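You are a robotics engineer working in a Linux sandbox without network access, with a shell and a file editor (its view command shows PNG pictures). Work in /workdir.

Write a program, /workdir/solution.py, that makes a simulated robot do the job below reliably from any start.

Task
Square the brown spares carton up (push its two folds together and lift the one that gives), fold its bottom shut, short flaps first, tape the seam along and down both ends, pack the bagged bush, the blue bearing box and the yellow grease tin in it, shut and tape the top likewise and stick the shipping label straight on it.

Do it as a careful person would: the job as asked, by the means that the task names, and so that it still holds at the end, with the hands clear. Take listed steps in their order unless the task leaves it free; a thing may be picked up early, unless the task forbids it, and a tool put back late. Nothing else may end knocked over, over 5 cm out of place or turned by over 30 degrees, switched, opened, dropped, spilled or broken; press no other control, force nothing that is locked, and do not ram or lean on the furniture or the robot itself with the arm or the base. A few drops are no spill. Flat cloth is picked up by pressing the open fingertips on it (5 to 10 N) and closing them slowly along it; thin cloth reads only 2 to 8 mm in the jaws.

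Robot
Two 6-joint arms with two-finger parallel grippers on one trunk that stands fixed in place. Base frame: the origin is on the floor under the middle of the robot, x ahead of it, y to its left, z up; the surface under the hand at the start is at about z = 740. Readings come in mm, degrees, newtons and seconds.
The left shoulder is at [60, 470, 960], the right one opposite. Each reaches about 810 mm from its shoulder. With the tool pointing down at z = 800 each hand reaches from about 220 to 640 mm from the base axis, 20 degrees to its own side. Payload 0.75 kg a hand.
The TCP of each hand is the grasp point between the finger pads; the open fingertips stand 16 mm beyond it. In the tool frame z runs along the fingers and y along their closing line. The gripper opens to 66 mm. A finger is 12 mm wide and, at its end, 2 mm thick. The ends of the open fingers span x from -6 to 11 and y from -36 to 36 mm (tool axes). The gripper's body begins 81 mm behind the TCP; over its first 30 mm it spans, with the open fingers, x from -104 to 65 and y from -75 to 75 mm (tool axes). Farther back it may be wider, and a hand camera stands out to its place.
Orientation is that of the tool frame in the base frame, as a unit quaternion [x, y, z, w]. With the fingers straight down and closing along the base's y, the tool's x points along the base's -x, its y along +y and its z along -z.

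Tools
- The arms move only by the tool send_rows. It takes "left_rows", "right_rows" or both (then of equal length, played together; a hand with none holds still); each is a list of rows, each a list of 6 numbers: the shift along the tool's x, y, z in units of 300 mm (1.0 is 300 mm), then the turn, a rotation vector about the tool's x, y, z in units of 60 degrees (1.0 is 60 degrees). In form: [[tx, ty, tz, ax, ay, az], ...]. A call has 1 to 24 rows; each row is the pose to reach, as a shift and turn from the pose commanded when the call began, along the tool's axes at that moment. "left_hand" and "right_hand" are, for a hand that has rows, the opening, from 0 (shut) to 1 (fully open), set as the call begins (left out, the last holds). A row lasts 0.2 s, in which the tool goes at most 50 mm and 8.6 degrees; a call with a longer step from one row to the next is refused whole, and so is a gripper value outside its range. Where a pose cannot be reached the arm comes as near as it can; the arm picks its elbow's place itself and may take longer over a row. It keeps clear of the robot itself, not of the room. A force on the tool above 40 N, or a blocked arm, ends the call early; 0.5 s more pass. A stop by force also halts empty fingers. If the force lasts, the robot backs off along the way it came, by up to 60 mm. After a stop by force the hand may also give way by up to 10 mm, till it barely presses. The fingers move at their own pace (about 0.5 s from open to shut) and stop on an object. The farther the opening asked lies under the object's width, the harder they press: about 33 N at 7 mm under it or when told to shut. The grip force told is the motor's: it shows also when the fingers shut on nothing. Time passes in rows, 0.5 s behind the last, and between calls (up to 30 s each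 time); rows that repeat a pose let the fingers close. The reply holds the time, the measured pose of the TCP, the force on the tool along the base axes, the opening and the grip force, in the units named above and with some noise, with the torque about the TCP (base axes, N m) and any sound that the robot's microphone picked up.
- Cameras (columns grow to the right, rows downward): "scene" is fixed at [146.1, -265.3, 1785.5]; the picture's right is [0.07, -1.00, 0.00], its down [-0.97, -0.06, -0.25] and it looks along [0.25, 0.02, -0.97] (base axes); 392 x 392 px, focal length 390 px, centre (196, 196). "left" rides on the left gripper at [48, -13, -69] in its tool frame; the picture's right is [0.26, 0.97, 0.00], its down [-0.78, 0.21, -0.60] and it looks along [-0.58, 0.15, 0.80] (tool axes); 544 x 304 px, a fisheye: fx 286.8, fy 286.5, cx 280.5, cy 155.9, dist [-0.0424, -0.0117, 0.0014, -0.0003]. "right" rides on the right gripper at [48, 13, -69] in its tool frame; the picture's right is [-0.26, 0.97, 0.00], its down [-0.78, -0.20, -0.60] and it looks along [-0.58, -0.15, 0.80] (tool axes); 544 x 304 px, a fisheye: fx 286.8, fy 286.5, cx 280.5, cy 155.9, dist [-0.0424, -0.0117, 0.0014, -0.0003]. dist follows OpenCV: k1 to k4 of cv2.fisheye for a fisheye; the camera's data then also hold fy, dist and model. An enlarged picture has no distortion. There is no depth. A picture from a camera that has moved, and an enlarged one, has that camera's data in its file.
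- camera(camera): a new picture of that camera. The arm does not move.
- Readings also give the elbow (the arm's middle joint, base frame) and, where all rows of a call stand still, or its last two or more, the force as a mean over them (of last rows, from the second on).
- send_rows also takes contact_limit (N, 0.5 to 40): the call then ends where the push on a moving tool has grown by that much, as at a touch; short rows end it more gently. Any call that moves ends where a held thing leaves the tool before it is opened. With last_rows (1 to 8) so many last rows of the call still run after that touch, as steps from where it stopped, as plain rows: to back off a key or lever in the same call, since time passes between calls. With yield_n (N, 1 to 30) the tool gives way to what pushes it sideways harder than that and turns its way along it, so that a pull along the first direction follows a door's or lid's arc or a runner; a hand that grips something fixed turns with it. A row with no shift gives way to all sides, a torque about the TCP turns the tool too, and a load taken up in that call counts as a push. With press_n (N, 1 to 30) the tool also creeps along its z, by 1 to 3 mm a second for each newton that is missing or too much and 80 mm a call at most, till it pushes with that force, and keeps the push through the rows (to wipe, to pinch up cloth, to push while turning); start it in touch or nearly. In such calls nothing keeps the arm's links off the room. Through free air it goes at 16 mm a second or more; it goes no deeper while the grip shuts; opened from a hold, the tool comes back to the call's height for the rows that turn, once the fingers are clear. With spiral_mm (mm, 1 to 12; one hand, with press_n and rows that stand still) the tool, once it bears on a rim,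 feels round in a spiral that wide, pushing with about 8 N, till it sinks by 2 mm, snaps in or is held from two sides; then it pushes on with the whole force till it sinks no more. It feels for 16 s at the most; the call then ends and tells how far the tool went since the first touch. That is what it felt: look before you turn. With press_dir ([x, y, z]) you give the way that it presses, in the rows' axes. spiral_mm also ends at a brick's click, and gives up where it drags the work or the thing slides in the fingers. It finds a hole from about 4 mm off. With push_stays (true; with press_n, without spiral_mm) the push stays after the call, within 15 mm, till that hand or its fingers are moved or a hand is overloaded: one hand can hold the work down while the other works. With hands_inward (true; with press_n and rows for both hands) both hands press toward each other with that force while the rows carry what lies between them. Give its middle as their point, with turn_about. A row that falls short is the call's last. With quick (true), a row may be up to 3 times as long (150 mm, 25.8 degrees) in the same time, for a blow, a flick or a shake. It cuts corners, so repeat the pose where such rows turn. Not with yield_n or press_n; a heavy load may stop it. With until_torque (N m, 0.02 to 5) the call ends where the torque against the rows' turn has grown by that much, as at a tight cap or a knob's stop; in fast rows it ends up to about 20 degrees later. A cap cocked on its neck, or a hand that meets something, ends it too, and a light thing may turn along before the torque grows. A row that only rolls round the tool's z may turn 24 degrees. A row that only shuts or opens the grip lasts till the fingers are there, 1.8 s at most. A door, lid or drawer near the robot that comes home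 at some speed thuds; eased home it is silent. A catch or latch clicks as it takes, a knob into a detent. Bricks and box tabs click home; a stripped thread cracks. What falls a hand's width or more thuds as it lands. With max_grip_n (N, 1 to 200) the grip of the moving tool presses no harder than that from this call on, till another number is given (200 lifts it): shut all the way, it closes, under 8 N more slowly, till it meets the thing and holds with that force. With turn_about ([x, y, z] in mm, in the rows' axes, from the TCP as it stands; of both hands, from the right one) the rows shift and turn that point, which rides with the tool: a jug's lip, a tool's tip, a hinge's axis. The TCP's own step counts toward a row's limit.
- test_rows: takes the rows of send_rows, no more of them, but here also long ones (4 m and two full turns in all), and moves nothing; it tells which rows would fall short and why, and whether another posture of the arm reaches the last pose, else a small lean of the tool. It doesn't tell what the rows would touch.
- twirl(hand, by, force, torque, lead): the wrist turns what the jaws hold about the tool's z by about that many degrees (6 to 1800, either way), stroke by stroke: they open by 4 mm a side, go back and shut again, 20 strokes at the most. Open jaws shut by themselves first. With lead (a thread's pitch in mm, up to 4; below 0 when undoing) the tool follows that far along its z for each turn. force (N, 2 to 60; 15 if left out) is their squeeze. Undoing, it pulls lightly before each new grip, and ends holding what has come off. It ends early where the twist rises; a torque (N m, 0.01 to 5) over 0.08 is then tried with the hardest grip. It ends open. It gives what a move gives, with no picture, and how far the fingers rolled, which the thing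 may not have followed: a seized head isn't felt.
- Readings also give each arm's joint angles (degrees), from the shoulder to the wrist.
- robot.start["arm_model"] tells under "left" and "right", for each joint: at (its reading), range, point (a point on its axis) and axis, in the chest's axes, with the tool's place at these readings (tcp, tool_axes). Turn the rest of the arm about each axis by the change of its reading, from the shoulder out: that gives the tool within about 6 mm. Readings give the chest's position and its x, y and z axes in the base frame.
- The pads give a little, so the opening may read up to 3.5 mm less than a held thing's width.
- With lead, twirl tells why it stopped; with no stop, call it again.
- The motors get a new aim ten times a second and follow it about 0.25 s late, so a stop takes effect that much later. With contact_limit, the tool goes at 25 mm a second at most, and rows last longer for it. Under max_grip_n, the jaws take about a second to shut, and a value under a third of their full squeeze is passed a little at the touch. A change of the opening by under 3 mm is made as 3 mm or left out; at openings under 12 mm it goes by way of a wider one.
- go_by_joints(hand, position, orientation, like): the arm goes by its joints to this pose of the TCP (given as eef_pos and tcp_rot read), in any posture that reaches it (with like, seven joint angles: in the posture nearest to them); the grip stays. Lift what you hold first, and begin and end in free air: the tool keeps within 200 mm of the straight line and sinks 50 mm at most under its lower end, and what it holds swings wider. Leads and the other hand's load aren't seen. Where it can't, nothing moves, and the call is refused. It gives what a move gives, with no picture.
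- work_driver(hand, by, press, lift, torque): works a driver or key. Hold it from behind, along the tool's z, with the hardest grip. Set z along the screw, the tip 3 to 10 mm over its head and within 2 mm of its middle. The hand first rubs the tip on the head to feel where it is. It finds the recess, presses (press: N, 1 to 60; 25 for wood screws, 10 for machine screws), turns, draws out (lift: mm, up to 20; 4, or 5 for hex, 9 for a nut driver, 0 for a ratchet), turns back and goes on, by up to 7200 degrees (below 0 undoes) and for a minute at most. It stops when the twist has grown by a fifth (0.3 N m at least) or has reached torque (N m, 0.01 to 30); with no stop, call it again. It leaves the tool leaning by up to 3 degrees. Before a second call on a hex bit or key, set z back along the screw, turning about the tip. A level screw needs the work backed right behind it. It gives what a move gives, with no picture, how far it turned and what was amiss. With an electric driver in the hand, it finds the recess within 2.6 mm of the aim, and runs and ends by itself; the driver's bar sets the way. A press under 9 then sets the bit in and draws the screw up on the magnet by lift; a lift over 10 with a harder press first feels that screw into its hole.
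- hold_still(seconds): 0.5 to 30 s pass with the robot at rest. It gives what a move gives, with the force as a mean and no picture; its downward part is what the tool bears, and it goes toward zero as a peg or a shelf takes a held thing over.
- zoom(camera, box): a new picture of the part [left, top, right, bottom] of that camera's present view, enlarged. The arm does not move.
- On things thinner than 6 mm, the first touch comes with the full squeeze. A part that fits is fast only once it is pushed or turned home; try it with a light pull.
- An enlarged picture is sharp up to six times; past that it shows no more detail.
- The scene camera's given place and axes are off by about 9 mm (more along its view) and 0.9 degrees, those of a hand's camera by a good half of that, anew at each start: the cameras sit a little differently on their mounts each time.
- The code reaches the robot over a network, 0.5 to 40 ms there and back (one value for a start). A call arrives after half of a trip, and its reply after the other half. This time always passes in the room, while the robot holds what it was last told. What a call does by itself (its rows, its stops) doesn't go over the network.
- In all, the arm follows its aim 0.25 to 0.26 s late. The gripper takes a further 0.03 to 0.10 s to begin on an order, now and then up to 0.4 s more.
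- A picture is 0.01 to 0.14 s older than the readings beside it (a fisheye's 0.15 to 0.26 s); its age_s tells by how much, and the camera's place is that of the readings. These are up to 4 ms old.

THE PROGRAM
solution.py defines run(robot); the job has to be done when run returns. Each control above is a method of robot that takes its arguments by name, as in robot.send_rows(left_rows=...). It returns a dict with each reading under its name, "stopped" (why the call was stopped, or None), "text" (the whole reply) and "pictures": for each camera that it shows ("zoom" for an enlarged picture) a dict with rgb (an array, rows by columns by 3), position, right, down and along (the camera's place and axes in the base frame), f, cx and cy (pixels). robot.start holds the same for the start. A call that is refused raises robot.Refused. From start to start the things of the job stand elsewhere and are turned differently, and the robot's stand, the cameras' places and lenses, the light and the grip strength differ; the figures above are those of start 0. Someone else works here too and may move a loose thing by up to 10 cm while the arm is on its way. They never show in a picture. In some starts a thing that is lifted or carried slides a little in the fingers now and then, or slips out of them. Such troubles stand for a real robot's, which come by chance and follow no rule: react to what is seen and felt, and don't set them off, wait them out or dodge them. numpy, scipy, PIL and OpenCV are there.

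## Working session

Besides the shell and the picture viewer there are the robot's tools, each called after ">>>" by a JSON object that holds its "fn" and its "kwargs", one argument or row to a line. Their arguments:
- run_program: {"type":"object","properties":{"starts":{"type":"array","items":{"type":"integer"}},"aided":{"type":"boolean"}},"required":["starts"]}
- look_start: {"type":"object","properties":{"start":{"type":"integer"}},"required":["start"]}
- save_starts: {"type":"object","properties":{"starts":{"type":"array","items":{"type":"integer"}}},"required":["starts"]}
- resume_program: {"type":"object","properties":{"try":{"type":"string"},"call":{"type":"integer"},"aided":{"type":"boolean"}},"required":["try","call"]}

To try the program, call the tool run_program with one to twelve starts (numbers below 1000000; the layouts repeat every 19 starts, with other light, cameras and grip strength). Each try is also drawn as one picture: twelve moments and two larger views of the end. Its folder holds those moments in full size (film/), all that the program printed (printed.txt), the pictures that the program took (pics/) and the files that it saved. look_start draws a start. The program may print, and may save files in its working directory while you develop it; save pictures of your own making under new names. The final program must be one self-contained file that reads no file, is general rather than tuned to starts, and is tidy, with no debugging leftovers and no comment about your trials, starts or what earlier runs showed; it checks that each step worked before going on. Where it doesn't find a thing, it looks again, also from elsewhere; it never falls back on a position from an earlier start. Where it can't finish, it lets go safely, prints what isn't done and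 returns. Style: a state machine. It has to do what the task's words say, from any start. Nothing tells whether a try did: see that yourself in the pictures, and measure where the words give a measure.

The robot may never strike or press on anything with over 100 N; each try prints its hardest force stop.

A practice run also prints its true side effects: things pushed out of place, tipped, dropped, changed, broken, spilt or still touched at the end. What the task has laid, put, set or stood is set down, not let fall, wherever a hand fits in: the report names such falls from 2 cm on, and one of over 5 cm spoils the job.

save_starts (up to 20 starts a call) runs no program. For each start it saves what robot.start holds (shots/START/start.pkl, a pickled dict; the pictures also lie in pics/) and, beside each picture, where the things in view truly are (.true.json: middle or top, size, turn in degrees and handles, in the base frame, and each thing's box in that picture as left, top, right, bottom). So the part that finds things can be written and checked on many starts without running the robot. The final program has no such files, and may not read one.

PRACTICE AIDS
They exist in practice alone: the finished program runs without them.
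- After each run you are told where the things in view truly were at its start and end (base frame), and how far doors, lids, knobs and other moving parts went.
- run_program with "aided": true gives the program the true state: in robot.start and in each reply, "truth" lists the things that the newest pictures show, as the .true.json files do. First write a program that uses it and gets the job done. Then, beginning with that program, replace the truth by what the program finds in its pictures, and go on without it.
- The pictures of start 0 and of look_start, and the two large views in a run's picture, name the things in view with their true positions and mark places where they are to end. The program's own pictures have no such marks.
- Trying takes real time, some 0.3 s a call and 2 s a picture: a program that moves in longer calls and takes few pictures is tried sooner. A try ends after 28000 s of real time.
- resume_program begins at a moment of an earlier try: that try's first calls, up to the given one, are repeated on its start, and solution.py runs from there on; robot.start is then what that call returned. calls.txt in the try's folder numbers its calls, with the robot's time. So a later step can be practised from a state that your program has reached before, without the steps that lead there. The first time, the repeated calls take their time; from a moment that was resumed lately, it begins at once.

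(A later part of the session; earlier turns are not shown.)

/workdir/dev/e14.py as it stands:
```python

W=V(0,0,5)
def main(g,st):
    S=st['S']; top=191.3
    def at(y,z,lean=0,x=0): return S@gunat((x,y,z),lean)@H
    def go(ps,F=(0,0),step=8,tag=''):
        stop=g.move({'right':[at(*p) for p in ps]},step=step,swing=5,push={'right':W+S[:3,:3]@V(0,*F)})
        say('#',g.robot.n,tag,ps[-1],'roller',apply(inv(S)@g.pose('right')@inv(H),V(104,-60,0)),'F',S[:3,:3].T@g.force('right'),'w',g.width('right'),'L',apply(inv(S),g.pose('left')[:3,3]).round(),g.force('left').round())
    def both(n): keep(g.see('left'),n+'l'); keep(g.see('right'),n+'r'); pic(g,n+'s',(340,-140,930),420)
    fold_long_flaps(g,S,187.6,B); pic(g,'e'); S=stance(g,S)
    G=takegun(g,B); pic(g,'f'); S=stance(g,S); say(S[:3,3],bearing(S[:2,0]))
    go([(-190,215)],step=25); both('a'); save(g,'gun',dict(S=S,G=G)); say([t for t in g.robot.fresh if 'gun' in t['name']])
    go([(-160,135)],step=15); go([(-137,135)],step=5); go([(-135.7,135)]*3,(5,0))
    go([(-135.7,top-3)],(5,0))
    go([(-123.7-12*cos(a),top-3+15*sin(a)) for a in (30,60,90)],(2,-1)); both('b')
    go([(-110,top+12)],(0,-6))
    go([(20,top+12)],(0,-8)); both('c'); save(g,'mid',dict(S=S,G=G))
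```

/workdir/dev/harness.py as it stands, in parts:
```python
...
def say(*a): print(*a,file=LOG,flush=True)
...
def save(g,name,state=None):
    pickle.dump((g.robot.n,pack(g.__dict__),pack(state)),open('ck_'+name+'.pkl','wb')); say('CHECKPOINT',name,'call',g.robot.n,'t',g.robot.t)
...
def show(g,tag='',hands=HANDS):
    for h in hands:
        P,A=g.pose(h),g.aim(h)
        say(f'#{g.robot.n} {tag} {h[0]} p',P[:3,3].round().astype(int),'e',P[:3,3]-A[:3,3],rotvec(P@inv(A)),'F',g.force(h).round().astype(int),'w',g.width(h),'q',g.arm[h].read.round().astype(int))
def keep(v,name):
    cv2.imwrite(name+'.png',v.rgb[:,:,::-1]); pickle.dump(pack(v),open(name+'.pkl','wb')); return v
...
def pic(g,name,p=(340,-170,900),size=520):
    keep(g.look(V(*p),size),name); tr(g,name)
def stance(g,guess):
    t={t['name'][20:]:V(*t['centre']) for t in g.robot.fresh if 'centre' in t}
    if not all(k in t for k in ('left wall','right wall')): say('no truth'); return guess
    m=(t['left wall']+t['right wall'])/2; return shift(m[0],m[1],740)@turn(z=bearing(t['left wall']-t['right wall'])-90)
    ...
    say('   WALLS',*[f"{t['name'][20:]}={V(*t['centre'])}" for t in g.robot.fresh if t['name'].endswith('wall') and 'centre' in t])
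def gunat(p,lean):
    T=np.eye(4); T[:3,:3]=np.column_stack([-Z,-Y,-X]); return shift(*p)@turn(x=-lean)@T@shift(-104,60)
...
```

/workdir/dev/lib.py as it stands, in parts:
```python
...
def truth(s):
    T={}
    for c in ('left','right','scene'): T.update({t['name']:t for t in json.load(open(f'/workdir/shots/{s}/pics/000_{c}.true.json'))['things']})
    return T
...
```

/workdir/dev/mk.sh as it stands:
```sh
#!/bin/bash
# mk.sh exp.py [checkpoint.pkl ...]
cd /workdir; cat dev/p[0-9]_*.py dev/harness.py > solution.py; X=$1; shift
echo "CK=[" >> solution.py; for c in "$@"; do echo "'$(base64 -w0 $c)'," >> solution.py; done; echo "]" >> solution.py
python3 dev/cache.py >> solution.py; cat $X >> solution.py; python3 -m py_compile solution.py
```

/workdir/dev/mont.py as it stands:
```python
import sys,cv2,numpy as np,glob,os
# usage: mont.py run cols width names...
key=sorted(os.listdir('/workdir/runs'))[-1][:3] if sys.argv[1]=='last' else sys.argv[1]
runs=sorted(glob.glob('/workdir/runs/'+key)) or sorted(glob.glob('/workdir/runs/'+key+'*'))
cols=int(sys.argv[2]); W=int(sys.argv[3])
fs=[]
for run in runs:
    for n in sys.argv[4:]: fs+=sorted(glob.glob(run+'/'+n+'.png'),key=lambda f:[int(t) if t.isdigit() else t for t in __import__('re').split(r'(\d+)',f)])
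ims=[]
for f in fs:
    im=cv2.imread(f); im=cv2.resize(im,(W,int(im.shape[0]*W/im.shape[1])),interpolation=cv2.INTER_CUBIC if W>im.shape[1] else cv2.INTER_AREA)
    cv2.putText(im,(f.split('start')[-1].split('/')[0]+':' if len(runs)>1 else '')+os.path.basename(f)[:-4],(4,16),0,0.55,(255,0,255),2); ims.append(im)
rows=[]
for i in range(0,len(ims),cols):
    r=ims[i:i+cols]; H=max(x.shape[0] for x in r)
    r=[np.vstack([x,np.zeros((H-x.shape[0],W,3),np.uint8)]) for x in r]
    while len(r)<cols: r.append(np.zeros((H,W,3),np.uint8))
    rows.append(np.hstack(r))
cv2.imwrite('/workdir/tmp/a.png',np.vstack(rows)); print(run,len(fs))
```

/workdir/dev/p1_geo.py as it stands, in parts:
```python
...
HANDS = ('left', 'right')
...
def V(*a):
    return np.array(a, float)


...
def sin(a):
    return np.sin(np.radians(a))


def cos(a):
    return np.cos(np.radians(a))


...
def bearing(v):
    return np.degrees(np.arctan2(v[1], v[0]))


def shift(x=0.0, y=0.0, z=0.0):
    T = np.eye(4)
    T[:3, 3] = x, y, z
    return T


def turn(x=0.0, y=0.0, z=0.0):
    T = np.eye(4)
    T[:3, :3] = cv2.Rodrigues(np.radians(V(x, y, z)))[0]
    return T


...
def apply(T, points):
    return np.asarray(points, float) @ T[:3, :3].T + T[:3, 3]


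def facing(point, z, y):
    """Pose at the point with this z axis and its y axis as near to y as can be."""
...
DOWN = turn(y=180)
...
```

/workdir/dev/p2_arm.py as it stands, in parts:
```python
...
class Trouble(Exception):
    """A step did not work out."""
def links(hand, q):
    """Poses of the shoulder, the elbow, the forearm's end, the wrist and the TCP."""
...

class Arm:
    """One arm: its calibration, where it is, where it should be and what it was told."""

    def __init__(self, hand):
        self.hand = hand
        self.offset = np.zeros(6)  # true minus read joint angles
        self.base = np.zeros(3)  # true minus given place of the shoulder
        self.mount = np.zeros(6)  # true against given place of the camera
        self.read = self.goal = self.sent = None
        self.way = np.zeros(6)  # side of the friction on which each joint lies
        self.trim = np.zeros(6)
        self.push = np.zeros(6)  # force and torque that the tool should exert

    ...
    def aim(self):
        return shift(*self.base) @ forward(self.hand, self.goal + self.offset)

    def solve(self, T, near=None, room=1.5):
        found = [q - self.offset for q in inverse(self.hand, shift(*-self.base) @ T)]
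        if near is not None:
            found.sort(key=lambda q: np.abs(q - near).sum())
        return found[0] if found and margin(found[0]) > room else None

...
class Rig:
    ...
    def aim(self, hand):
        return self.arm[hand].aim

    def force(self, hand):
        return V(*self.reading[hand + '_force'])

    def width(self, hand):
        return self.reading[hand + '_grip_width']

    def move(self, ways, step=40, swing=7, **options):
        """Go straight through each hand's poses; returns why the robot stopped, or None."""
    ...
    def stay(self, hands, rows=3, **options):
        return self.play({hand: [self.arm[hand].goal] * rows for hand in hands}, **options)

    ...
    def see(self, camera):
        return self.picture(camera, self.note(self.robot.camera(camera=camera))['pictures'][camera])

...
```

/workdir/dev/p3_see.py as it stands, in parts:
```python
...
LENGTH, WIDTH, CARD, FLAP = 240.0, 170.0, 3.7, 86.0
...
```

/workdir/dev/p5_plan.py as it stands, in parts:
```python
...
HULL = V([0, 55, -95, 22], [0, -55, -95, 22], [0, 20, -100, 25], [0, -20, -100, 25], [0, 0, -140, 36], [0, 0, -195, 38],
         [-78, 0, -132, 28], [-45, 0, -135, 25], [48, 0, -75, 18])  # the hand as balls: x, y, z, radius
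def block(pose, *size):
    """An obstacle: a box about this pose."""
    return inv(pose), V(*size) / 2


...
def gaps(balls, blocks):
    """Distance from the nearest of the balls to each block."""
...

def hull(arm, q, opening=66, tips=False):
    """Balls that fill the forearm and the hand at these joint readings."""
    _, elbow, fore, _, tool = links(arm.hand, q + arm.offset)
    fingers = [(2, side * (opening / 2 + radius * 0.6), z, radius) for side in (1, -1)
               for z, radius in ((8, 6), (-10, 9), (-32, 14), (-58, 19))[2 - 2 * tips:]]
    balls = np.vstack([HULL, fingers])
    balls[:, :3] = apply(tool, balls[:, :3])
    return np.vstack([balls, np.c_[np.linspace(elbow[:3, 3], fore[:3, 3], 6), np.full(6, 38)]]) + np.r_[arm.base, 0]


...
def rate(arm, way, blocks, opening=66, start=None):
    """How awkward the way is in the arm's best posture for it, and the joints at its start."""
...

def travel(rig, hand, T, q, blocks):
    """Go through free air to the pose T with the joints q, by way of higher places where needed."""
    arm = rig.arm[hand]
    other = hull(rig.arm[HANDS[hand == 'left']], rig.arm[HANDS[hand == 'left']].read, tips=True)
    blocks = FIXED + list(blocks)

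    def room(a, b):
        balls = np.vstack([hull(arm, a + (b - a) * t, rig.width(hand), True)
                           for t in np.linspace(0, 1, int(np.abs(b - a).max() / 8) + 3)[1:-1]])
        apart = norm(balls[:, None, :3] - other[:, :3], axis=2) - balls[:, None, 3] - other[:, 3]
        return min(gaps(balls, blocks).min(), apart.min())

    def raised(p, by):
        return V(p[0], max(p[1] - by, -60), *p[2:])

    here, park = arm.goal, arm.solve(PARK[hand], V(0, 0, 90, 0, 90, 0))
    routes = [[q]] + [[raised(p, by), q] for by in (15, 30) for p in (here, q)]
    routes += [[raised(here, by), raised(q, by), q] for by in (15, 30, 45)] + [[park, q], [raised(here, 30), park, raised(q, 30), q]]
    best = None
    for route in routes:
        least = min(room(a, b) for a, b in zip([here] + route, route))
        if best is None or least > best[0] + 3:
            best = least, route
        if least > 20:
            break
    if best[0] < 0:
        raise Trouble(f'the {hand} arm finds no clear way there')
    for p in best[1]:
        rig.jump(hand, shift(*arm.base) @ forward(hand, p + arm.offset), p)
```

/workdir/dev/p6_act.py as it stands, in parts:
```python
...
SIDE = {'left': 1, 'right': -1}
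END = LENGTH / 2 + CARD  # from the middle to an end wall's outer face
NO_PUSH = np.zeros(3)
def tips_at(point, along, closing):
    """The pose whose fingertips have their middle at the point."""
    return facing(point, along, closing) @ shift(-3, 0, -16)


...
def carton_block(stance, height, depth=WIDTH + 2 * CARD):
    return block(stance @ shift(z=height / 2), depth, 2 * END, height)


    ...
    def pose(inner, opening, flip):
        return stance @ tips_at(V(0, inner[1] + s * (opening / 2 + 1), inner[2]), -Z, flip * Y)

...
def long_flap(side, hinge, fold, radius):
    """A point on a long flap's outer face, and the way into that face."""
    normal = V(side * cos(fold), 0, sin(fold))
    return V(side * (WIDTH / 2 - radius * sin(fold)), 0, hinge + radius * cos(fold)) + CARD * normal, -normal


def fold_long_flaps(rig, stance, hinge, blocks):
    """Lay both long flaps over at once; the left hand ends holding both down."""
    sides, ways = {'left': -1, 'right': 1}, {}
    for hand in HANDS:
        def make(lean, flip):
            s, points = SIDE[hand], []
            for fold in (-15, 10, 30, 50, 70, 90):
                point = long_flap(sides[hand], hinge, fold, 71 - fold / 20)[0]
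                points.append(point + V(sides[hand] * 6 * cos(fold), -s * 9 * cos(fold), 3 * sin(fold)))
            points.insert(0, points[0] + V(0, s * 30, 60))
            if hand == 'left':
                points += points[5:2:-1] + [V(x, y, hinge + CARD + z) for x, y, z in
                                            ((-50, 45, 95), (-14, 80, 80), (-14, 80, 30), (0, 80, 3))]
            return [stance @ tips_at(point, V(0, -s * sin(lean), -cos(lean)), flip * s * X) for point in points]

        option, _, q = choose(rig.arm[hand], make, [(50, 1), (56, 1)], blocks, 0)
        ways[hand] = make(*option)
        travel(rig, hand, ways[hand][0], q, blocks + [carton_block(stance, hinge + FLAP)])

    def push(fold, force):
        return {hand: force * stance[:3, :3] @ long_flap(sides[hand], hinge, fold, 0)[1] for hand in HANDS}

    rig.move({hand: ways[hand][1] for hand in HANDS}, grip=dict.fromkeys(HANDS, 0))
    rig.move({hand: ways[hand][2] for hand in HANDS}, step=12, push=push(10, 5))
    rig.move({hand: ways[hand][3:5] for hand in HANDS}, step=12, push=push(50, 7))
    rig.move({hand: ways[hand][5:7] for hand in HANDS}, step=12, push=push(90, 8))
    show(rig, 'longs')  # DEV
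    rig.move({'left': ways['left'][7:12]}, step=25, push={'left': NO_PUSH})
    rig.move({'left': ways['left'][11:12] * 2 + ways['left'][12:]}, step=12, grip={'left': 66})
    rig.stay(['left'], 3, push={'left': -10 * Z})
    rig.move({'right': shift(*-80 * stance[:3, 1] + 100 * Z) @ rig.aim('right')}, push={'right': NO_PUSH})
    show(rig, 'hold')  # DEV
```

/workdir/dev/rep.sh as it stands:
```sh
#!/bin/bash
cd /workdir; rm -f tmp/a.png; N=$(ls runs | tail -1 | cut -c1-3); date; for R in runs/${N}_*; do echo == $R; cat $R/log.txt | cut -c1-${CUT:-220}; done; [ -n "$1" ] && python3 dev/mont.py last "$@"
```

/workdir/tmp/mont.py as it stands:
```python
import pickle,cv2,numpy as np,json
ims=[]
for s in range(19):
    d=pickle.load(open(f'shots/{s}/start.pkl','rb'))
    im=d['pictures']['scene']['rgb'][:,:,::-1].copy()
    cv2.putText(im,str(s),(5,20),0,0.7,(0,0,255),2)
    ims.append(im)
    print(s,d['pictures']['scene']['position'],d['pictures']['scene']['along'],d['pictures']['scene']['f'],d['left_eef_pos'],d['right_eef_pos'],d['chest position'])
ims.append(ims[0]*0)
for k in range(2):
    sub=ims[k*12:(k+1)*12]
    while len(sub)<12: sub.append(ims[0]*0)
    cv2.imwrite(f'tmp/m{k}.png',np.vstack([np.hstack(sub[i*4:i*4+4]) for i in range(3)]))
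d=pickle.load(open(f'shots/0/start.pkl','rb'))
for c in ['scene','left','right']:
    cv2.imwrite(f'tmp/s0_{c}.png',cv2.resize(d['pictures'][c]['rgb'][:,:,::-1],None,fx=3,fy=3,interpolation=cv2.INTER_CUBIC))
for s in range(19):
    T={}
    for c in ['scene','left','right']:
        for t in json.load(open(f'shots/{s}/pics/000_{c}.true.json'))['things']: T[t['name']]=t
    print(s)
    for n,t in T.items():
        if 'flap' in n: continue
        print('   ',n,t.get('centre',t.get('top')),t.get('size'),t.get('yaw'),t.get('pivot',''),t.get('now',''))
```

```bash
cd /workdir && python3 - <<'E'
p=open('dev/p5_plan.py').read()
p=p.replace('''def hull(arm, q, opening=66, tips=False):
    """Balls that fill the forearm and the hand at these joint readings."""
    _, elbow, fore, _, tool = links(arm.hand, q + arm.offset)
    fingers = [(2, side * (opening / 2 + radius * 0.6), z, radius) for side in (1, -1)
               for z, radius in ((8, 6), (-10, 9), (-32, 14), (-58, 19))[2 - 2 * tips:]]
    balls = np.vstack([HULL, fingers])
    balls[:, :3] = apply(tool, balls[:, :3])
    return np.vstack([balls, np.c_[np.linspace(elbow[:3, 3], fore[:3, 3], 6), np.full(6, 38)]]) + np.r_[arm.base, 0]
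''','''def hand_hull(tool, opening=66, tips=True):
    fingers = [(2, side * (opening / 2 + radius * 0.6), z, radius) for side in (1, -1)
               for z, radius in ((8, 6), (-10, 9), (-32, 14), (-58, 19))[2 - 2 * tips:]]
    balls = np.vstack([HULL, fingers])
    balls[:, :3] = apply(tool, balls[:, :3])
    return balls


def hull(arm, q, opening=66, tips=False):
    """Balls that fill the forearm and the hand at these joint readings."""
    _, elbow, fore, _, tool = links(arm.hand, q + arm.offset)
    forearm = np.c_[np.linspace(elbow[:3, 3], fore[:3, 3], 6), np.full(6, 38)]
    return np.vstack([hand_hull(tool, opening, tips), forearm]) + np.r_[arm.base, 0]


def apart(some, others):
    return (norm(some[:, None, :3] - others[:, :3], axis=2) - some[:, None, 3] - others[:, 3]).min()
''')
p=p.replace('''        apart = norm(balls[:, None, :3] - other[:, :3], axis=2) - balls[:, None, 3] - other[:, 3]
        return min(gaps(balls, blocks).min(), apart.min())''','''        return min(gaps(balls, blocks).min(), apart(balls, other))''')
p=p.replace('''def travel(''','''def choose_both(rig, make, options, blocks, openings):
    """The least awkward ways make(hand, *option) on which the hands keep apart; the joints at their starts."""
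    rated = {}
    for hand in HANDS:
        ways = [make(hand, *option) for option in options[hand]]
        rated[hand] = [(*rate(rig.arm[hand], way, list(blocks), openings[hand]), way, option)
                       for way, option in zip(ways, options[hand])]
    best = np.inf, None
    for pair in itertools.product(*([entry for entry in rated[hand] if entry[1] is not None] for hand in HANDS)):
        left, right = pair[0][2], pair[1][2]
        room = min(apart(hand_hull(left[min(i, len(left) - 1)], openings['left']), hand_hull(right[min(i, len(right) - 1)], openings['right']))
                   for i in range(max(len(left), len(right))))
        cost = pair[0][0] + pair[1][0] + 3 * max(0, 20 - room)
        if room > 3 and cost < best[0]:
            best = cost, pair, room
    if best[1] is None:
        raise Trouble('the arms find no clear way to do it')
    say('CHOSE', *[(V(*e[3]), round(e[0]), e[1].round()) for e in best[1]], 'room', round(best[2]))  # DEV
    return ({hand: entry[i] for hand, entry in zip(HANDS, best[1])} for i in (2, 1))


def travel(''')
open('dev/p5_plan.py','w').write(p)
g=open('dev/p1_geo.py').read()
open('dev/p1_geo.py','w').write('import itertools\n\n'+g)
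p=open('dev/p6_act.py').read()
a=p.index("def fold_long_flaps")
p=p[:a]+'''def fold_long_flaps(rig, stance, hinge, blocks):
    """Lay both long flaps over at once; the left hand ends holding both down."""
    sides, openings = {'left': 1, 'right': -1}, {'left': 0, 'right': 66}

    def make(hand, lean, flip):
        side = sides[hand]
        folds = (-15, 10, 30, 50, 70, 90)
        points = [long_flap(side, hinge, fold, 71 - fold / 20)[0] + V(side * 6 * cos(fold), 0, 3 * sin(fold)) for fold in folds]
        if hand == 'right':
            return [stance @ tips_at(point, V(sin(lean), 0, -cos(lean)), flip * Y) for point in [points[0] + 60 * Z] + points]
        points = [point - 12 * Y for point in [points[0] + V(0, 30, 60)] + points]
        points += points[5:2:-1] + [V(x, y, hinge + CARD + z) for x, y, z in ((50, 45, 95), (14, 85, 80), (14, 85, 30), (0, 85, 3))]
        return [stance @ tips_at(point, V(0, -sin(lean), -cos(lean)), flip * X) for point in points]

    options = {'left': [(48, 1), (56, 1)], 'right': [(lean, flip) for lean in (35, 45, 55) for flip in (1, -1)]}
    ways, joints = choose_both(rig, make, options, blocks, openings)
    for hand in HANDS:
        travel(rig, hand, ways[hand][0], joints[hand], blocks + [carton_block(stance, hinge + FLAP)])

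    def push(fold, force):
        return {hand: force * stance[:3, :3] @ long_flap(sides[hand], hinge, fold, 0)[1] for hand in HANDS}

    rig.move({hand: ways[hand][1] for hand in HANDS}, grip=openings)
    rig.move({hand: ways[hand][2] for hand in HANDS}, step=12, push=push(10, 5))
    rig.move({hand: ways[hand][3:5] for hand in HANDS}, step=12, push=push(50, 7))
    rig.move({hand: ways[hand][5:7] for hand in HANDS}, step=12, push=push(90, 8))
    show(rig, 'longs')  # DEV
    rig.move({'left': ways['left'][7:12]}, step=25, push={'left': NO_PUSH})
    rig.move({'left': ways['left'][11:12] * 2 + ways['left'][12:]}, step=12, grip={'left': 66})
    rig.stay(['left'], 3, push={'left': -10 * Z})
    rig.move({'right': shift(*stance[:3, :3] @ V(-50, -50, 80)) @ rig.aim('right')}, push={'right': NO_PUSH})
    show(rig, 'hold')  # DEV


# ---------------------------------------------------------------- the tape gun
# Its frame lies in the roll's middle: x runs to the roller's end, z is up while it lies on the table.

ROLLER, ROLLER_RADIUS, GUN_WEIGHT = V(104, -60, 0), 12.0, 5.0


def gun_grip(tilt, flip):
    return shift(-84, -27, -6) @ turn(y=-tilt) @ DOWN @ turn(z=flip)


def gun_at(y, z, lean, x=0.0):
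    """The gun on its roller in a stance's frame, ready to roll to the left."""
    return shift(x, y, z) @ turn(x=-lean) @ facing((0, 0, 0), -X, -Y) @ shift(*-ROLLER)


def gun_push(gun, grip, force):
    """What the hand exerts to bear the gun and to press its roller with this force."""
    hand = (gun @ grip)[:3, 3]
    torque = np.cross(apply(gun, ROLLER) - hand, force) + np.cross(gun[:3, 3] - hand, GUN_WEIGHT * Z)
    return np.r_[force + GUN_WEIGHT * Z, torque / 1000]


def stroke(top):
    """The roller's way: y, z, the gun's lean."""
    off = END + ROLLER_RADIUS
    return [(-off - 50, top + 25, 5), (-off - 30, top - 55, 5), (-off, top - 55, 5), (-off, top + 12, 8), (-60, top + 12, 20),
            (20, top + 12, 20), (off, top + 12, 50), (off, top - 60, 50), (off, top - 60, 30), (off + 35, top - 50, 30)]


def take_gun(rig, gun, stance, top, blocks):
    """Pick the gun up in the grip that suits the stroke; returns that grip and the joints at the stroke's start."""
    arm, rated = rig.arm['right'], []
    for grip in [gun_grip(tilt, flip) for tilt in (15, 25, 35, 45) for flip in (0, 180)]:
        way = [shift(z=150) @ gun @ grip, gun @ grip @ shift(z=-60), gun @ grip]
        first, q = rate(arm, way, blocks, 45)
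        second, p = rate(arm, [stance @ gun_at(*point) @ grip for point in stroke(top)], blocks, 22)
        rated.append((first / 2 + second, grip, way, q, p))
    cost, grip, way, q, p = min(rated, key=lambda entry: entry[0])
    if cost == np.inf:
        raise Trouble('no grip on the tape gun suits the stroke')
    say('GUN', [round(min(r[0], 999)) for r in rated], q.round(), p.round())  # DEV
    travel(rig, 'right', way[0], q, blocks + [carton_block(stance, top)])
    rig.move({'right': way[1]}, grip={'right': 48})
    rig.move({'right': way[2]}, step=10)
    rig.grip({'right': 0}, 6)
    rig.move({'right': shift(z=30) @ way[2]}, step=8, push={'right': gun_push(gun, grip, NO_PUSH)})
    rig.move({'right': shift(z=230) @ way[2]}, step=25)
    show(rig, 'lift', ['right'])  # DEV
    return grip, p
'''
open('dev/p6_act.py','w').write(p)
h=open('dev/harness.py').read()
h=h[:h.index('def gunat')]+'''B=[block(shift(526,80,777),120,118,75),block(shift(261,49,755),50,50,30),block(shift(369,117,760),42,42,40)]
GB=[block(shift(399,-566,769)@turn(z=10),307,125,58)]
class Tape:
    def __init__(s,g,S,top,H): s.g,s.S,s.top,s.H=g,S,top,H
    def go(s,ps,F=(0,0),step=8):
        g,S,H=s.g,s.S,s.H; Gs=[S@gun_at(p[0],s.top+p[1],*p[2:]) for p in ps]
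        g.move({'right':[G@H for G in Gs]},step=step,swing=5,push={'right':gun_push(Gs[-1],H,S[:3,:3]@V(0,*F))})
        say('#',g.robot.n,V(*ps[-1]),'roller',apply(inv(S)@g.pose('right')@inv(H),ROLLER)-s.top*Z,'F',S[:3,:3].T@g.force('right'),'T',S[:3,:3].T@V(*g.reading['right_torque'])*10,'w',g.width('right'),'L',apply(inv(S),g.pose('left')[:3,3]).round(),(S[:3,:3].T@g.force('left')).round())
'''
open('dev/harness.py','w').write(h)
open('dev/e14.py','w').write('''
def main(g,st):
    S=st['S']; top=191.3
    def both(n): keep(g.see('left'),n+'l'); keep(g.see('right'),n+'r'); pic(g,n+'s',(340,-140,930),420)
    fold_long_flaps(g,S,187.6,B); pic(g,'e'); S=stance(g,S); say(S[:3,3],bearing(S[:2,0]))
    G=shift(399,-566,769)@turn(z=10)@shift(38,10)
    H,p=take_gun(g,G,S,top,B); t=Tape(g,S,top,H)
    t.go([(-186,25,5)],step=25); say(p,g.arm['right'].read); both('a'); save(g,'gun',dict(S=S,G=G,H=H)); say([t for t in g.robot.fresh if 'gun' in t['name']])
    t.go([(-160,-55,5)],step=15); t.go([(-137,-55,5)],step=5); t.go([(-135.7,-55,5)]*3,(2.5,0))
    t.go([(-135.7,-3,5)],(2.5,0))
    t.go([(-123.7-12*cos(a),-3+15*sin(a),8) for a in (30,60,90)],(1,-1)); both('b')
    t.go([(-110,12,10)],(0,-6))
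    t.go([(-60,12,15),(10,12,15)],(0,-8)); both('c'); save(g,'mid',dict(S=S,G=G,H=H))
''')
E
dev/mk.sh dev/e14.py runs/034_start13/ck_shorts.pkl && python3 dev/dry.py 13
```

```text
  BIG STEP 10 right [ 55. -18. 145.  90. -20. 104.] [ 52. -27. 145. 113. -20.  79.]
  BIG STEP 10 right [ 52. -27. 145. 113. -20.  79.] [ 49. -35. 144. 135. -22.  53.]
EXC
resumed 0.0
CHOSE (array([48.,  1.]), 42, array([56., 39., 42.,  3., 49., -4.])) (array([55., -1.]), 47, array([ 73., -40., 140., 129., -47.,  68.])) room 20
no truth
[ 353.5 -177.5  740. ] 30.883058304430424
GUN [162, 166, 999, 150, 999, 108, 999, 999] [-38. -11. 140.  46.  34.  97.] [ 10. -18. 109.  22.  37. -34.]
Traceback (most recent call last):
  File "solution.py", line 1040, in run
  File "solution.py", line 1077, in main
  File "solution.py", line 1064, in go
  File "solution.py", line 235, in move
x.Trouble: the right hand cannot reach [ 386. -525. 1035.]

t 30 calls 18
```

```bash
cd /workdir && python3 - <<'E'
p=open('dev/p5_plan.py').read()
p=p.replace('''    return np.vstack([hand_hull(tool, opening, tips), forearm]) + np.r_[arm.base, 0]''','''    load = np.c_[apply(tool, arm.load[:, :3]), arm.load[:, 3]][:len(arm.load) * tips]
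    return np.vstack([hand_hull(tool, opening, tips), forearm, load]) + np.r_[arm.base, 0]''')
open('dev/p5_plan.py','w').write(p)
p=open('dev/p2_arm.py').read()
p=p.replace('''class Arm:
    """One arm: its calibration, where it is, where it should be and what it was told."""
''','''class Arm:
    """One arm: its calibration, where it is, where it should be and what it was told."""

    load = np.zeros((0, 4))  # balls that fill what the hand carries, in the tool's frame
''')
open('dev/p2_arm.py','w').write(p)
p=open('dev/p6_act.py').read()
a=p.index("    sides, openings = {'left': 1"); b=p.index("    ways, joints = choose_both(rig, make, options, blocks, openings)")
p=p[:a]+'''    sides, openings = {'left': 1, 'right': -1}, dict.fromkeys(HANDS, 0)

    def make(hand, lean, heading, flip):
        side, folds = sides[hand], (-15, 10, 30, 50, 70, 90)
        points = [long_flap(side, hinge, fold, 71 - fold / 20)[0] + V(side * 5 * cos(fold), 45, 3 * sin(fold)) for fold in folds]
        points.insert(0, points[0] + V(0, side * 20, 55))
        if hand == 'left':
            points += points[5:2:-1]
        out = side * V(sin(heading), cos(heading), 0)
        way = [tips_at(point, -out * sin(lean) - Z * cos(lean), flip * np.cross(out, Z)) for point in points]
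        if hand == 'left':
            way += [tips_at(V(x, y, hinge + CARD + z), V(0, -sin(45), -cos(45)), flip * X)
                    for x, y, z in ((50, 70, 95), (14, 85, 80), (14, 85, 30), (0, 85, 3))]
        return [stance @ T for T in way]

    options = {'left': [(lean, 35, 1) for lean in (45, 55)],
               'right': [(lean, heading, flip) for lean in (35, 50) for heading in (35, 50) for flip in (1, -1)]}
'''+p[b:]
p=p.replace("""    rig.move({'right': shift(z=230) @ way[2]}, step=25)
""","""    rig.move({'right': shift(z=200) @ way[2]}, step=25)
    arm.load = np.c_[apply(inv(grip), GUN[:, :3]), GUN[:, 3]]
    travel(rig, 'right', stance @ gun_at(*stroke(top)[0]) @ grip, p, blocks + [carton_block(stance, top)])
""").replace("return grip, p\n","return grip\n").replace("; returns that grip and the joints at the stroke's start."," and bring it to the stroke's start; returns that grip.")
p=p.replace("GUN_WEIGHT = V(104, -60, 0), 12.0, 5.0\n","GUN_WEIGHT = V(104, -60, 0), 12.0, 5.0\nGUN = V([0, 0, 0, 60], [95, -50, 0, 35], [-170, -27, 0, 25])  # the gun as balls\n")
open('dev/p6_act.py','w').write(p)
e=open('dev/e14.py').read().replace("H,p=take","H=take").replace("say(p,g.arm['right'].read); ","")
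open('dev/e14.py','w').write(e)
E
cat > dev/t8.py <<'E'
exec(open('/workdir/dev/lib.py').read())
arm=Arm('right'); S=shift(353,-177,740)@turn(z=31)
for top in (191.3,109):
  for tilt in (15,25,35,45):
    H=gun_grip(tilt,180); w=[S@gun_at(*p)@H for p in stroke(top)]; c,q=rate(arm,w,[],22); print(top,tilt,round(min(c,999)))
    if q is not None:
        for T in w: q=arm.solve(T,q); print('   ',q.round(),end='')
        print()
E
python3 dev/t8.py | cut -c1-400; dev/mk.sh dev/e14.py runs/034_start13/ck_shorts.pkl && python3 dev/dry.py 13
```

```text
191.3 15 143
    [   7.  -22.  124. -100.  -23.   89.]    [ 11. -17. 137. -54. -22.  42.]    [ 19. -19. 138. -39. -17.  29.]    [ 22. -25. 129. -99.  -7.  89.]    [ 54. -22. 127. -90.  27.  76.]    [ 70. -14. 120. -87.  42.  79.]    [ 93.  22.  86. -86.  71.  55.]    [ 93.  28.  92. -90.  71.  67.]    [ 88.  13. 105. -90.  61.  85.]    [ 90.  18.  97. -87.  64.  80.]
191.3 25 118
    [  8. -21. 117.  44.  27. -55.]    [ 13. -19. 131.  76.  15. -88.]    [ 20. -20. 132.  68.   9. -77.]    [ 23. -24. 122.  12.  17. -22.]    [ 55. -20. 120. -63.  35.  51.]    [ 70. -12. 113. -68.  47.  61.]    [ 93.  26.  75. -76.  79.  46.]    [ 93.  31.  82. -78.  76.  57.]    [ 88.  15.  97. -76.  64.  72.]    [ 90.  19.  88. -73.  68.  68.]
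191.3 35 52
    [ 10. -19. 109.  23.  38. -35.]    [ 15. -17. 124.  29.  22. -41.]    [ 21. -19. 125.  15.  20. -24.]    [ 25. -21. 114.   1.  32. -11.]    [ 56. -17. 112. -47.  45.  36.]    [ 69.  -9. 104. -53.  55.  48.]    [ 92.  32.  62. -68.  88.  38.]    [ 92.  35.  71. -69.  84.  49.]    [ 87.  17.  88. -63.  70.  61.]    [ 89.  22.  78. -62.  74.  58.]
191.3 45 37
    [ 12. -15. 100.  12.  50. -25.]    [ 16. -15. 116.  12.  35. -24.]    [ 23. -16. 117.   4.  34. -13.]    [ 26. -17. 105.  -3.  46.  -7.]    [ 56. -12. 103. -38.  57.  28.]    [ 68.  -5.  95. -43.  65.  39.]    [ 91.  40.  44. -63.  99.  29.]    [ 91.  41.  57. -62.  93.  41.]    [ 85.  21.  78. -53.  77.  52.]    [ 88.  27.  67. -52.  82.  50.]
109 15 79
    [  7. -16. 136. -60. -26.  46.]    [ 11.  -5. 144. -30. -38.  14.]    [ 19.  -6. 146. -18. -36.   7.]    [ 22. -18. 140. -22. -19.  11.]    [ 54. -14. 138.  59. -32. -68.]    [ 70.  -6. 130.  74. -44. -76.]    [  93.   29.   93.   90.  -71. -111.]    [  93.   37.   95.   86.  -71. -101.]    [ 88.  22. 110.  82. -62. -80.]    [ 90.  25. 102.  87. -64. -85.]
109 25 999
109 35 999
109 45 58
    [ 12. -14. 115.  17.  35. -31.]    [ 16.  -9. 127.  22.  18. -35.]    [ 23. -10. 128.   8.  17. -18.]    [ 26. -16. 120.  -4.  30.  -5.]    [ 56. -10. 117. -47.  45.  42.]    [ 68.  -3. 108. -50.  54.  52.]    [ 91.  41.  58. -62.  92.  43.]    [ 91.  45.  64. -62.  88.  52.]    [ 85.  25.  88. -57.  69.  64.]    [ 88.  30.  78. -55.  74.  61.]
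resumed 0.0
CHOSE (array([45., 35.,  1.]), 44, array([ 47.,  39.,  42.,  33.,  67., -51.])) (array([35., 50.,  1.]), 18, array([ 44., -30., 124.,  17.,  54., -32.])) room 27
no truth
[ 353.5 -177.5  740. ] 30.883058304430424
GUN [162, 166, 999, 150, 999, 108, 999, 999] [-38. -11. 140.  46.  34.  97.] [ 10. -18. 109.  22.  37. -34.]
CHECKPOINT gun call 97 t 33.300000000000004
[]
CHECKPOINT mid call 110 t 46.00000000000001
t 46 calls 36
```

```bash
cd /workdir && cat > dev/t8.py <<'E'
exec(open('/workdir/dev/lib.py').read())
arm=Arm('right')
Hs={(t,f):gun_grip(t,f) for t in (-20,-10,0,10,35,45) for f in (0,180)}
print(list(Hs))
for yaw,yc in ((12,-200),(20,-176),(28,-176),(28,-150),(35,-150)):
  for xc in (320,370):
    S=shift(xc,yc,740)@turn(z=yaw)
    print(yaw,xc,yc,*[[round(min(999,rate(arm,[S@gun_at(*p)@H for p in stroke(top)],[],22)[0])) for H in Hs.values()] for top in (191.3,109)])
for s in range(19):
    t=truth(s).get('red tape gun')
    if t:
        G=shift(*t['centre'])@turn(z=t['yaw'])@shift(38,10)
        print(s,t['centre'],t['yaw'],[round(min(999,rate(arm,[shift(z=150)@G@H,G@H@shift(z=-60),G@H],[],45)[0])) for k,H in Hs.items()])
E
python3 dev/t8.py
```

```text
[(-20, 0), (-20, 180), (-10, 0), (-10, 180), (0, 0), (0, 180), (10, 0), (10, 180), (35, 0), (35, 180), (45, 0), (45, 180)]
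12 320 -200 [999, 41, 999, 43, 73, 72, 999, 999, 999, 999, 999, 999] [999, 999, 999, 49, 55, 47, 71, 69, 90, 86, 999, 999]
12 370 -200 [999, 29, 999, 30, 999, 51, 104, 102, 999, 999, 999, 999] [999, 999, 999, 34, 999, 31, 999, 45, 128, 121, 999, 999]
20 320 -176 [999, 32, 999, 34, 999, 58, 999, 999, 999, 75, 999, 999] [999, 999, 999, 39, 999, 37, 999, 51, 999, 130, 999, 999]
20 370 -176 [999, 27, 999, 30, 999, 46, 999, 110, 999, 89, 999, 999] [999, 999, 999, 28, 999, 30, 999, 42, 999, 999, 999, 999]
28 320 -176 [999, 29, 999, 35, 999, 64, 999, 999, 999, 61, 999, 53] [999, 999, 999, 33, 999, 35, 999, 53, 999, 999, 999, 67]
28 370 -176 [999, 24, 999, 29, 999, 45, 999, 999, 999, 56, 999, 48] [999, 46, 999, 25, 999, 29, 999, 45, 999, 999, 999, 59]
28 320 -150 [999, 28, 999, 32, 999, 49, 999, 104, 999, 60, 999, 999] [999, 999, 999, 31, 999, 32, 999, 44, 999, 999, 999, 80]
28 370 -150 [999, 24, 999, 28, 999, 44, 999, 123, 999, 58, 999, 999] [999, 44, 999, 25, 999, 28, 999, 42, 999, 999, 999, 76]
35 320 -150 [999, 25, 999, 31, 999, 50, 999, 999, 999, 56, 999, 41] [999, 999, 999, 26, 999, 30, 999, 48, 999, 999, 999, 61]
35 370 -150 [999, 22, 999, 27, 999, 41, 999, 999, 999, 47, 999, 37] [999, 39, 999, 23, 999, 27, 999, 40, 999, 999, 999, 50]
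4 [452.0, -519.0, 769.0] 20.0 [16, 26, 15, 21, 15, 21, 16, 21, 38, 36, 33, 33]
7 [449.0, -566.0, 769.0] 10.0 [15, 28, 15, 24, 15, 21, 16, 21, 44, 43, 35, 59]
8 [445.0, -677.0, 769.0] 24.0 [16, 21, 15, 19, 16, 19, 17, 19, 21, 19, 23, 20]
9 [348.0, -599.0, 769.0] 13.0 [17, 23, 17, 22, 17, 22, 29, 32, 103, 999, 999, 999]
11 [489.0, -577.0, 769.0] -6.0 [15, 999, 14, 38, 14, 35, 14, 33, 107, 107, 91, 97]
16 [460.0, -621.0, 769.0] 30.0 [16, 21, 15, 19, 16, 19, 17, 19, 22, 20, 23, 21]
17 [435.0, -604.0, 769.0] 3.0 [15, 29, 15, 25, 15, 21, 17, 23, 46, 45, 36, 999]
```

```bash
cd /workdir && sed -i 's/for tilt in (15, 25, 35, 45) for flip in (0, 180)\]/for tilt in (-8, 0) for flip in (180,)]/; s/shift(-84, -27, -6) @ turn(y=-tilt)/shift(-86, -27, -5) @ turn(y=-tilt)/' dev/p6_act.py && dev/mk.sh dev/e14.py runs/034_start13/ck_shorts.pkl && python3 dev/dry.py 13
```

```text
resumed 0.0
CHOSE (array([45., 35.,  1.]), 44, array([ 47.,  39.,  42.,  33.,  67., -51.])) (array([35., 50.,  1.]), 18, array([ 44., -30., 124.,  17.,  54., -32.])) room 27
no truth
[ 353.5 -177.5  740. ] 30.883058304430424
GUN [44, 60] [-20.   4. 115.  -5.  67. 152.] [  4. -17. 135. -41. -46.  30.]
CHECKPOINT gun call 96 t 31.0
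[]
CHECKPOINT mid call 109 t 43.7
t 44 calls 35
```

>>> {"fn": "resume_program", "kwargs": {
  "try": "034_start13",
  "call": 74,
  "aided": true
}}

```text
start 13: the program ran to its end; ended at 132 s after 18 calls; force stops 1, the hardest at 42 N; side effects: spares carton is still touched; spares gun is still touched; spares carton back bottom is still touched; picture: runs/036_start13/film.png
truly, at the start (base frame, mm): brown spares carton middle [370.0, -145.0, 742.0], turned -90.0 degrees; bagged bush middle [369.0, 117.0, 760.0], turned 138.0 degrees; brown spares carton inside top [325.0, -145.0, 828.0], turned -90.0 degrees; blue bearing box middle [284.0, 238.0, 751.0], turned -159.0 degrees; yellow grease tin middle [261.0, 49.0, 755.0], turned -103.0 degrees; shipping label middle [500.0, 80.0, 815.0], turned -90.0 degrees; label feeder middle [526.0, 80.0, 777.0], turned -90.0 degrees; brown spares carton left bottom flap middle [280.0, -110.0, 749.0], turned to 0.0 degrees (shut 90.0, open 0.0); brown spares carton left wall middle [370.0, -110.0, 749.0], turned to 2.0 degrees (shut 90.0, open 0.0); brown spares carton front bottom flap middle [276.0, -145.0, 742.0], turned to 0.0 degrees (shut 90.0, open 0.0); brown spares carton left top flap middle [460.0, -110.0, 749.0], turned to 0.0 degrees (shut 90.0, open 0.0); brown spares carton back bottom flap middle [276.0, -315.0, 752.0], turned to 0.0 degrees (shut 90.0, open 0.0); brown spares carton back wall middle [370.0, -315.0, 752.0], turned to 178.0 degrees (shut 90.0, open 0.0); brown spares carton front top flap middle [464.0, -145.0, 742.0], turned to 0.0 degrees (shut 90.0, open 0.0); brown spares carton back top flap middle [464.0, -315.0, 752.0], turned to 0.0 degrees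 (shut 90.0, open 0.0)
truly, at the end (base frame, mm): brown spares carton middle [243.0, -293.0, 876.0], turned -56.0 degrees; bagged bush middle [369.0, 117.0, 760.0], turned 138.0 degrees; brown spares carton inside top [314.0, -245.0, 921.0], turned -56.0 degrees; blue bearing box middle [284.0, 238.0, 751.0], turned -159.0 degrees; yellow grease tin middle [261.0, 49.0, 755.0], turned -103.0 degrees; shipping label middle [500.0, 80.0, 815.0], turned -90.0 degrees; red tape gun middle [397.0, -570.0, 928.0], turned 9.0 degrees; brown spares carton back bottom flap middle [376.0, -198.0, 969.0], turned to 12.7 degrees (shut 90.0, open 0.0); brown spares carton left bottom flap middle [270.0, -177.0, 923.0], turned to 89.8 degrees (shut 90.0, open 0.0); brown spares carton back wall middle [384.0, -192.0, 876.0], turned to 88.6 degrees (shut 90.0, open 0.0); brown spares carton left wall middle [245.0, -142.0, 876.0], turned to 91.4 degrees (shut 90.0, open 0.0); brown spares carton front bottom flap middle [266.0, -277.0, 959.0], turned to 41.5 degrees (shut 90.0, open 0.0); brown spares carton right bottom flap middle [356.0, -309.0, 924.0], turned to 89.3 degrees (shut 90.0, open 0.0); brown spares carton left top flap middle [245.0, -142.0, 787.0], turned to -0.0 degrees (shut 90.0, open 0.0); brown spares carton back top flap middle [385.0, -192.0, 783.0], turned to -1.4 degrees (shut 90.0, open 0.0); brown spares carton right wall middle [382.0, -344.0, 876.0], turned to 91.4 degrees (shut 90.0, open 0.0)
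truly, parts that move: brown spares carton left bottom flap turns from 90 (shut) to 0 (open) degrees: 0 at the start, 0 to 94.2 on the way, 89.8 at the end; brown spares carton left wall turns from 90 (shut) to 0 (open) degrees: 2 at the start, 2 to 92.1 on the way, 91.4 at the end; brown spares carton front bottom flap turns from 90 (shut) to 0 (open) degrees: 0 at the start, -1.4 to 70.6 on the way, 41.5 at the end; brown spares carton left top flap turns from 90 (shut) to 0 (open) degrees: 0 at the start, 0 to 0 on the way, -0 at the end; brown spares carton back bottom flap turns from 90 (shut) to 0 (open) degrees: 0 at the start, 0 to 29.7 on the way, 12.7 at the end; brown spares carton back wall turns from 90 (shut) to 0 (open) degrees: 178 at the start, 87.9 to 178 on the way, 88.6 at the end; brown spares carton front top flap turns from 90 (shut) to 0 (open) degrees: 0 at the start, 0 to 2.3 on the way, 1.9 at the end; brown spares carton back top flap turns from 90 (shut) to 0 (open) degrees: 0 at the start, -2.5 to 1.1 on the way, -1.4 at the end
EXC
```

```bash
cd /workdir && CUT=200 dev/rep.sh 3 520 '[abc][lrs]'
```

```text
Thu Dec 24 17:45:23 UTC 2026
== runs/036_start13
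resumed 0.5
CHOSE (array([45., 35.,  1.]), 44, array([ 47.,  39.,  42.,  33.,  67., -51.])) (array([35., 50.,  1.]), 18, array([ 44., -30., 124.,  17.,  54., -32.])) room 27
#80 longs l p [ 360 -111  938] e [12.6  9.6 -9.6] [ 1.3 -0.2  0.9] F [1 1 4] w 0.0 q [ 56  42  60  35  45 -55]
#80 longs r p [ 310 -157  942] e [-1.9 -2.7 -7.4] [-1.   0.9  0.3] F [1 0 4] w 0.0 q [ 44  -3 124  29  31 -48]
  STOP #83 stopped in row 3 (left hand): the force on the tool passed its limit at 42 N (the readings are from after the stop); the commanded pose is now the measured one
#84 hold l p [ 340  -90 1019] e [ 0.5 -0.   0.8] [-0.2  0.4 -0.1] F [0 2 2] w 65.5 q [ 66  24  80 -16  22  24]
#84 hold r p [ 300 -228 1033] e [ 4.9 -4.7  4.4] [ 0.8  1.6 -4.9] F [ 0 -1 -2] w 0.0 q [ 34 -21 124  24  49 -42]
   TRUTH e carton@[ 244 -270  876] y-56.0 t90 bbf=21 btf=-2 bw=92 fbf=42 ftf=2 lbf=90 ltf=-0 lw=88 rbf=89 rw=88
[ 318.  -224.5  740. ] 33.82013717657559
GUN [54, 87] [-20.   4. 115.  -5.  67. 152.] [ -9. -21. 139. -57. -56.  43.]
Traceback (most recent call last):
  File "solution.py", line 299, in jump
    reply = self.robot.go_by_joints(hand=hand, position=told[:3, 3].tolist(),
  File "solution.py", line 998, in call
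    r=f(**kw); s.t=r.get('t',s.t); s.text=r.get('text')
Refused: it found no way there; nothing moved

During handling of the above exception, another exception occurred:

Traceback (most recent call last):
  File "solution.py", line 1050, in run
    try: main(*begin(robot))
         ~~~~^^^^^^^^^^^^^^^
  File "solution.py", line 1086, in main
    H=take_gun(g,G,S,top,B); t=Tape(g,S,top,H)
  File "solution.py", line 983, in take_gun
    travel(rig, 'right', stance @ gun_at(*stroke(top)[0]) @ grip, p, blocks + [carton_block(stance, top)])
    ~~~~~~^^^^^^^^^^^^^^^^^^^^^^^^^^^^^^^^^^^^^^^^^^^^^^^^^^^^^^^^^^^^^^^^^^^^^^^^^^^^^^^^^^^^^^^^^^^^^^^^
  File "solution.py", line 755, in travel
    rig.jump(hand, shift(*arm.base) @ forward(hand, p + arm.offset), p)
    ~~~~~~~~^^^^^^^^^^^^^^^^^^^^^^^^^^^^^^^^^^^^^^^^^^^^^^^^^^^^^^^^^^^
  File "solution.py", line 304, in jump
    raise Trouble(f'the {hand} arm has no free way: {refusal}')
<run_path>.Trouble: the right arm has no free way: it found no way there; nothing moved
Traceback (most recent call last):
  File "/workdir/dev/mont.py", line 19, in <module>
    cv2.imwrite('/workdir/tmp/a.png',np.vstack(rows)); print(run,len(fs))
                                     ~~~~~~~~~^^^^^^
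ValueError: need at least one array to concatenate
```

View /workdir/tmp/a.png

```text
The path /workdir/tmp/a.png does not exist. Please provide a valid path.
```

```bash
cd /workdir && python3 dev/mont.py last 4 390 'film/0[0-7]*'; tail -20 runs/036_start13/calls.txt | tr '\n' ';'
```

```text
/workdir/runs/036_start13 8
72 100.5 s send_rows;73 102.7 s send_rows;74 102.7 s zoom;75 105.0 s go_by_joints;76 106.6 s go_by_joints;77 107.6 s send_rows;78 108.7 s send_rows;79 110.7 s send_rows;80 112.0 s send_rows;81 114.8 s send_rows;82 117.7 s send_rows;83 119.0 s send_rows;84 120.1 s send_rows;85 120.2 s zoom;86 123.4 s go_by_joints;87 124.6 s send_rows;88 126.5 s send_rows;89 128.5 s send_rows;90 129.8 s send_rows;91 131.7 s send_rows;
```

View /workdir/tmp/a.png

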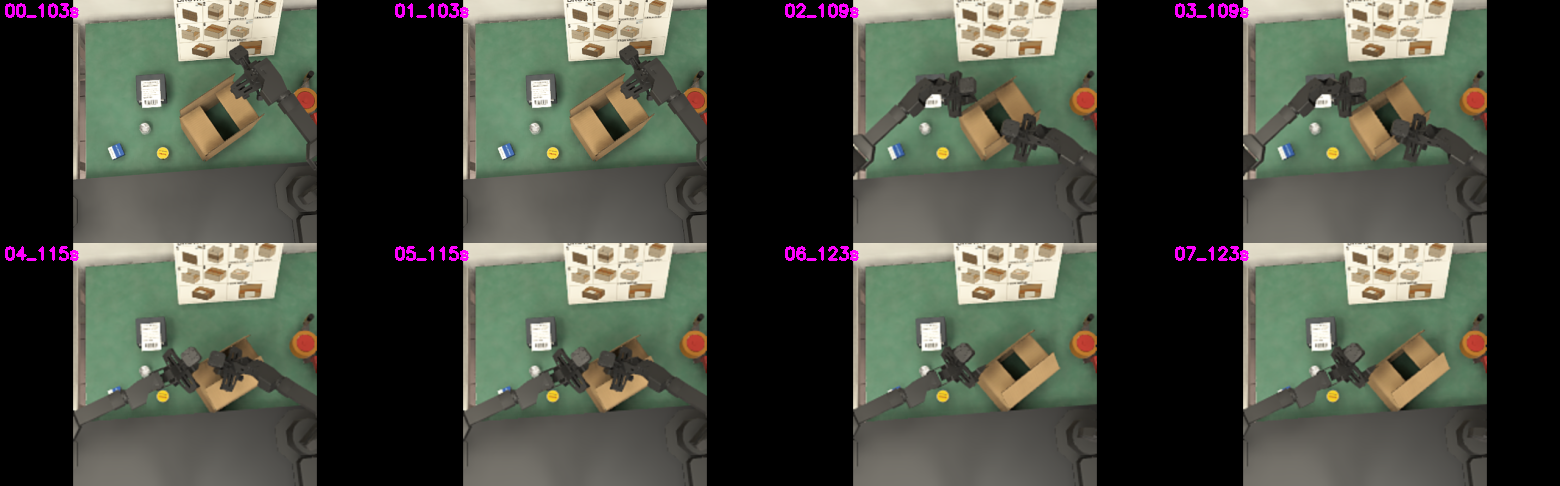

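```bash
cd /workdir && python3 - <<'E'
p=open('dev/p6_act.py').read()
a=p.index("    def make(hand, lean, heading, flip):"); b=p.index("    ways, joints = choose_both(rig, make, options, blocks, openings)")
p=p[:a]+'''    def make(hand, lean, flip):
        s = SIDE[hand]
        points = [long_flap(s, hinge, fold, radius)[0] + V(s * out, 30 - s * 20, 3 * sin(fold)) for fold, radius, out in
                  ((-12, 78, 8), (10, 70, 8), (30, 62, 4), (50, 62, 2), (70, 63, 1), (90, 64, 0))]
        points.insert(0, points[0] + V(0, s * 20, 55))
        if hand == 'left':
            points += points[5:2:-1] + [V(x, y, hinge + CARD + z) for x, y, z in ((50, 70, 95), (14, 85, 80), (14, 85, 30), (0, 85, 3))]
        return [stance @ tips_at(point, V(0, -s * sin(lean), -cos(lean)), flip * s * X) for point in points]

    options = {'left': [(48, 1), (55, 1)], 'right': [(48, 1), (55, 1)]}
'''+p[b:]
p=p.replace("sides, openings = {'left': 1, 'right': -1}, dict.fromkeys(HANDS, 0)","openings = dict.fromkeys(HANDS, 0)")
p=p.replace("return {hand: force * stance[:3, :3] @ long_flap(sides[hand], hinge, fold, 0)[1] for hand in HANDS}","return {hand: force * stance[:3, :3] @ long_flap(SIDE[hand], hinge, fold, 0)[1] - 5 * cos(fold) * Z for hand in HANDS}")
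p=p.replace("""    rig.move({hand: ways[hand][3:5] for hand in HANDS}, step=12, push=push(50, 7))
""","""    show(rig, '10'); pic(rig, 'l1')  # DEV
    rig.move({hand: ways[hand][3:5] for hand in HANDS}, step=12, push=push(50, 7))
    show(rig, '50'); pic(rig, 'l2')  # DEV
""").replace("show(rig, 'longs')","show(rig, 'longs'); pic(rig, 'l3')")
open('dev/p6_act.py','w').write(p)
E
dev/mk.sh dev/e14.py runs/034_start13/ck_shorts.pkl && python3 dev/dry.py 13
```

```text
resumed 0.0
CHOSE (array([48.,  1.]), 29, array([56., 35., 49.,  3., 46., -5.])) (array([55.,  1.]), 23, array([  22.,  -10.,  116.,   53.,   87., -107.])) room 12
no truth
[ 353.5 -177.5  740. ] 30.883058304430424
GUN [44, 60] [-20.   4. 115.  -5.  67. 152.] [  4. -17. 135. -41. -46.  30.]
CHECKPOINT gun call 100 t 32.900000000000006
[]
CHECKPOINT mid call 113 t 45.60000000000001
t 46 calls 39
```

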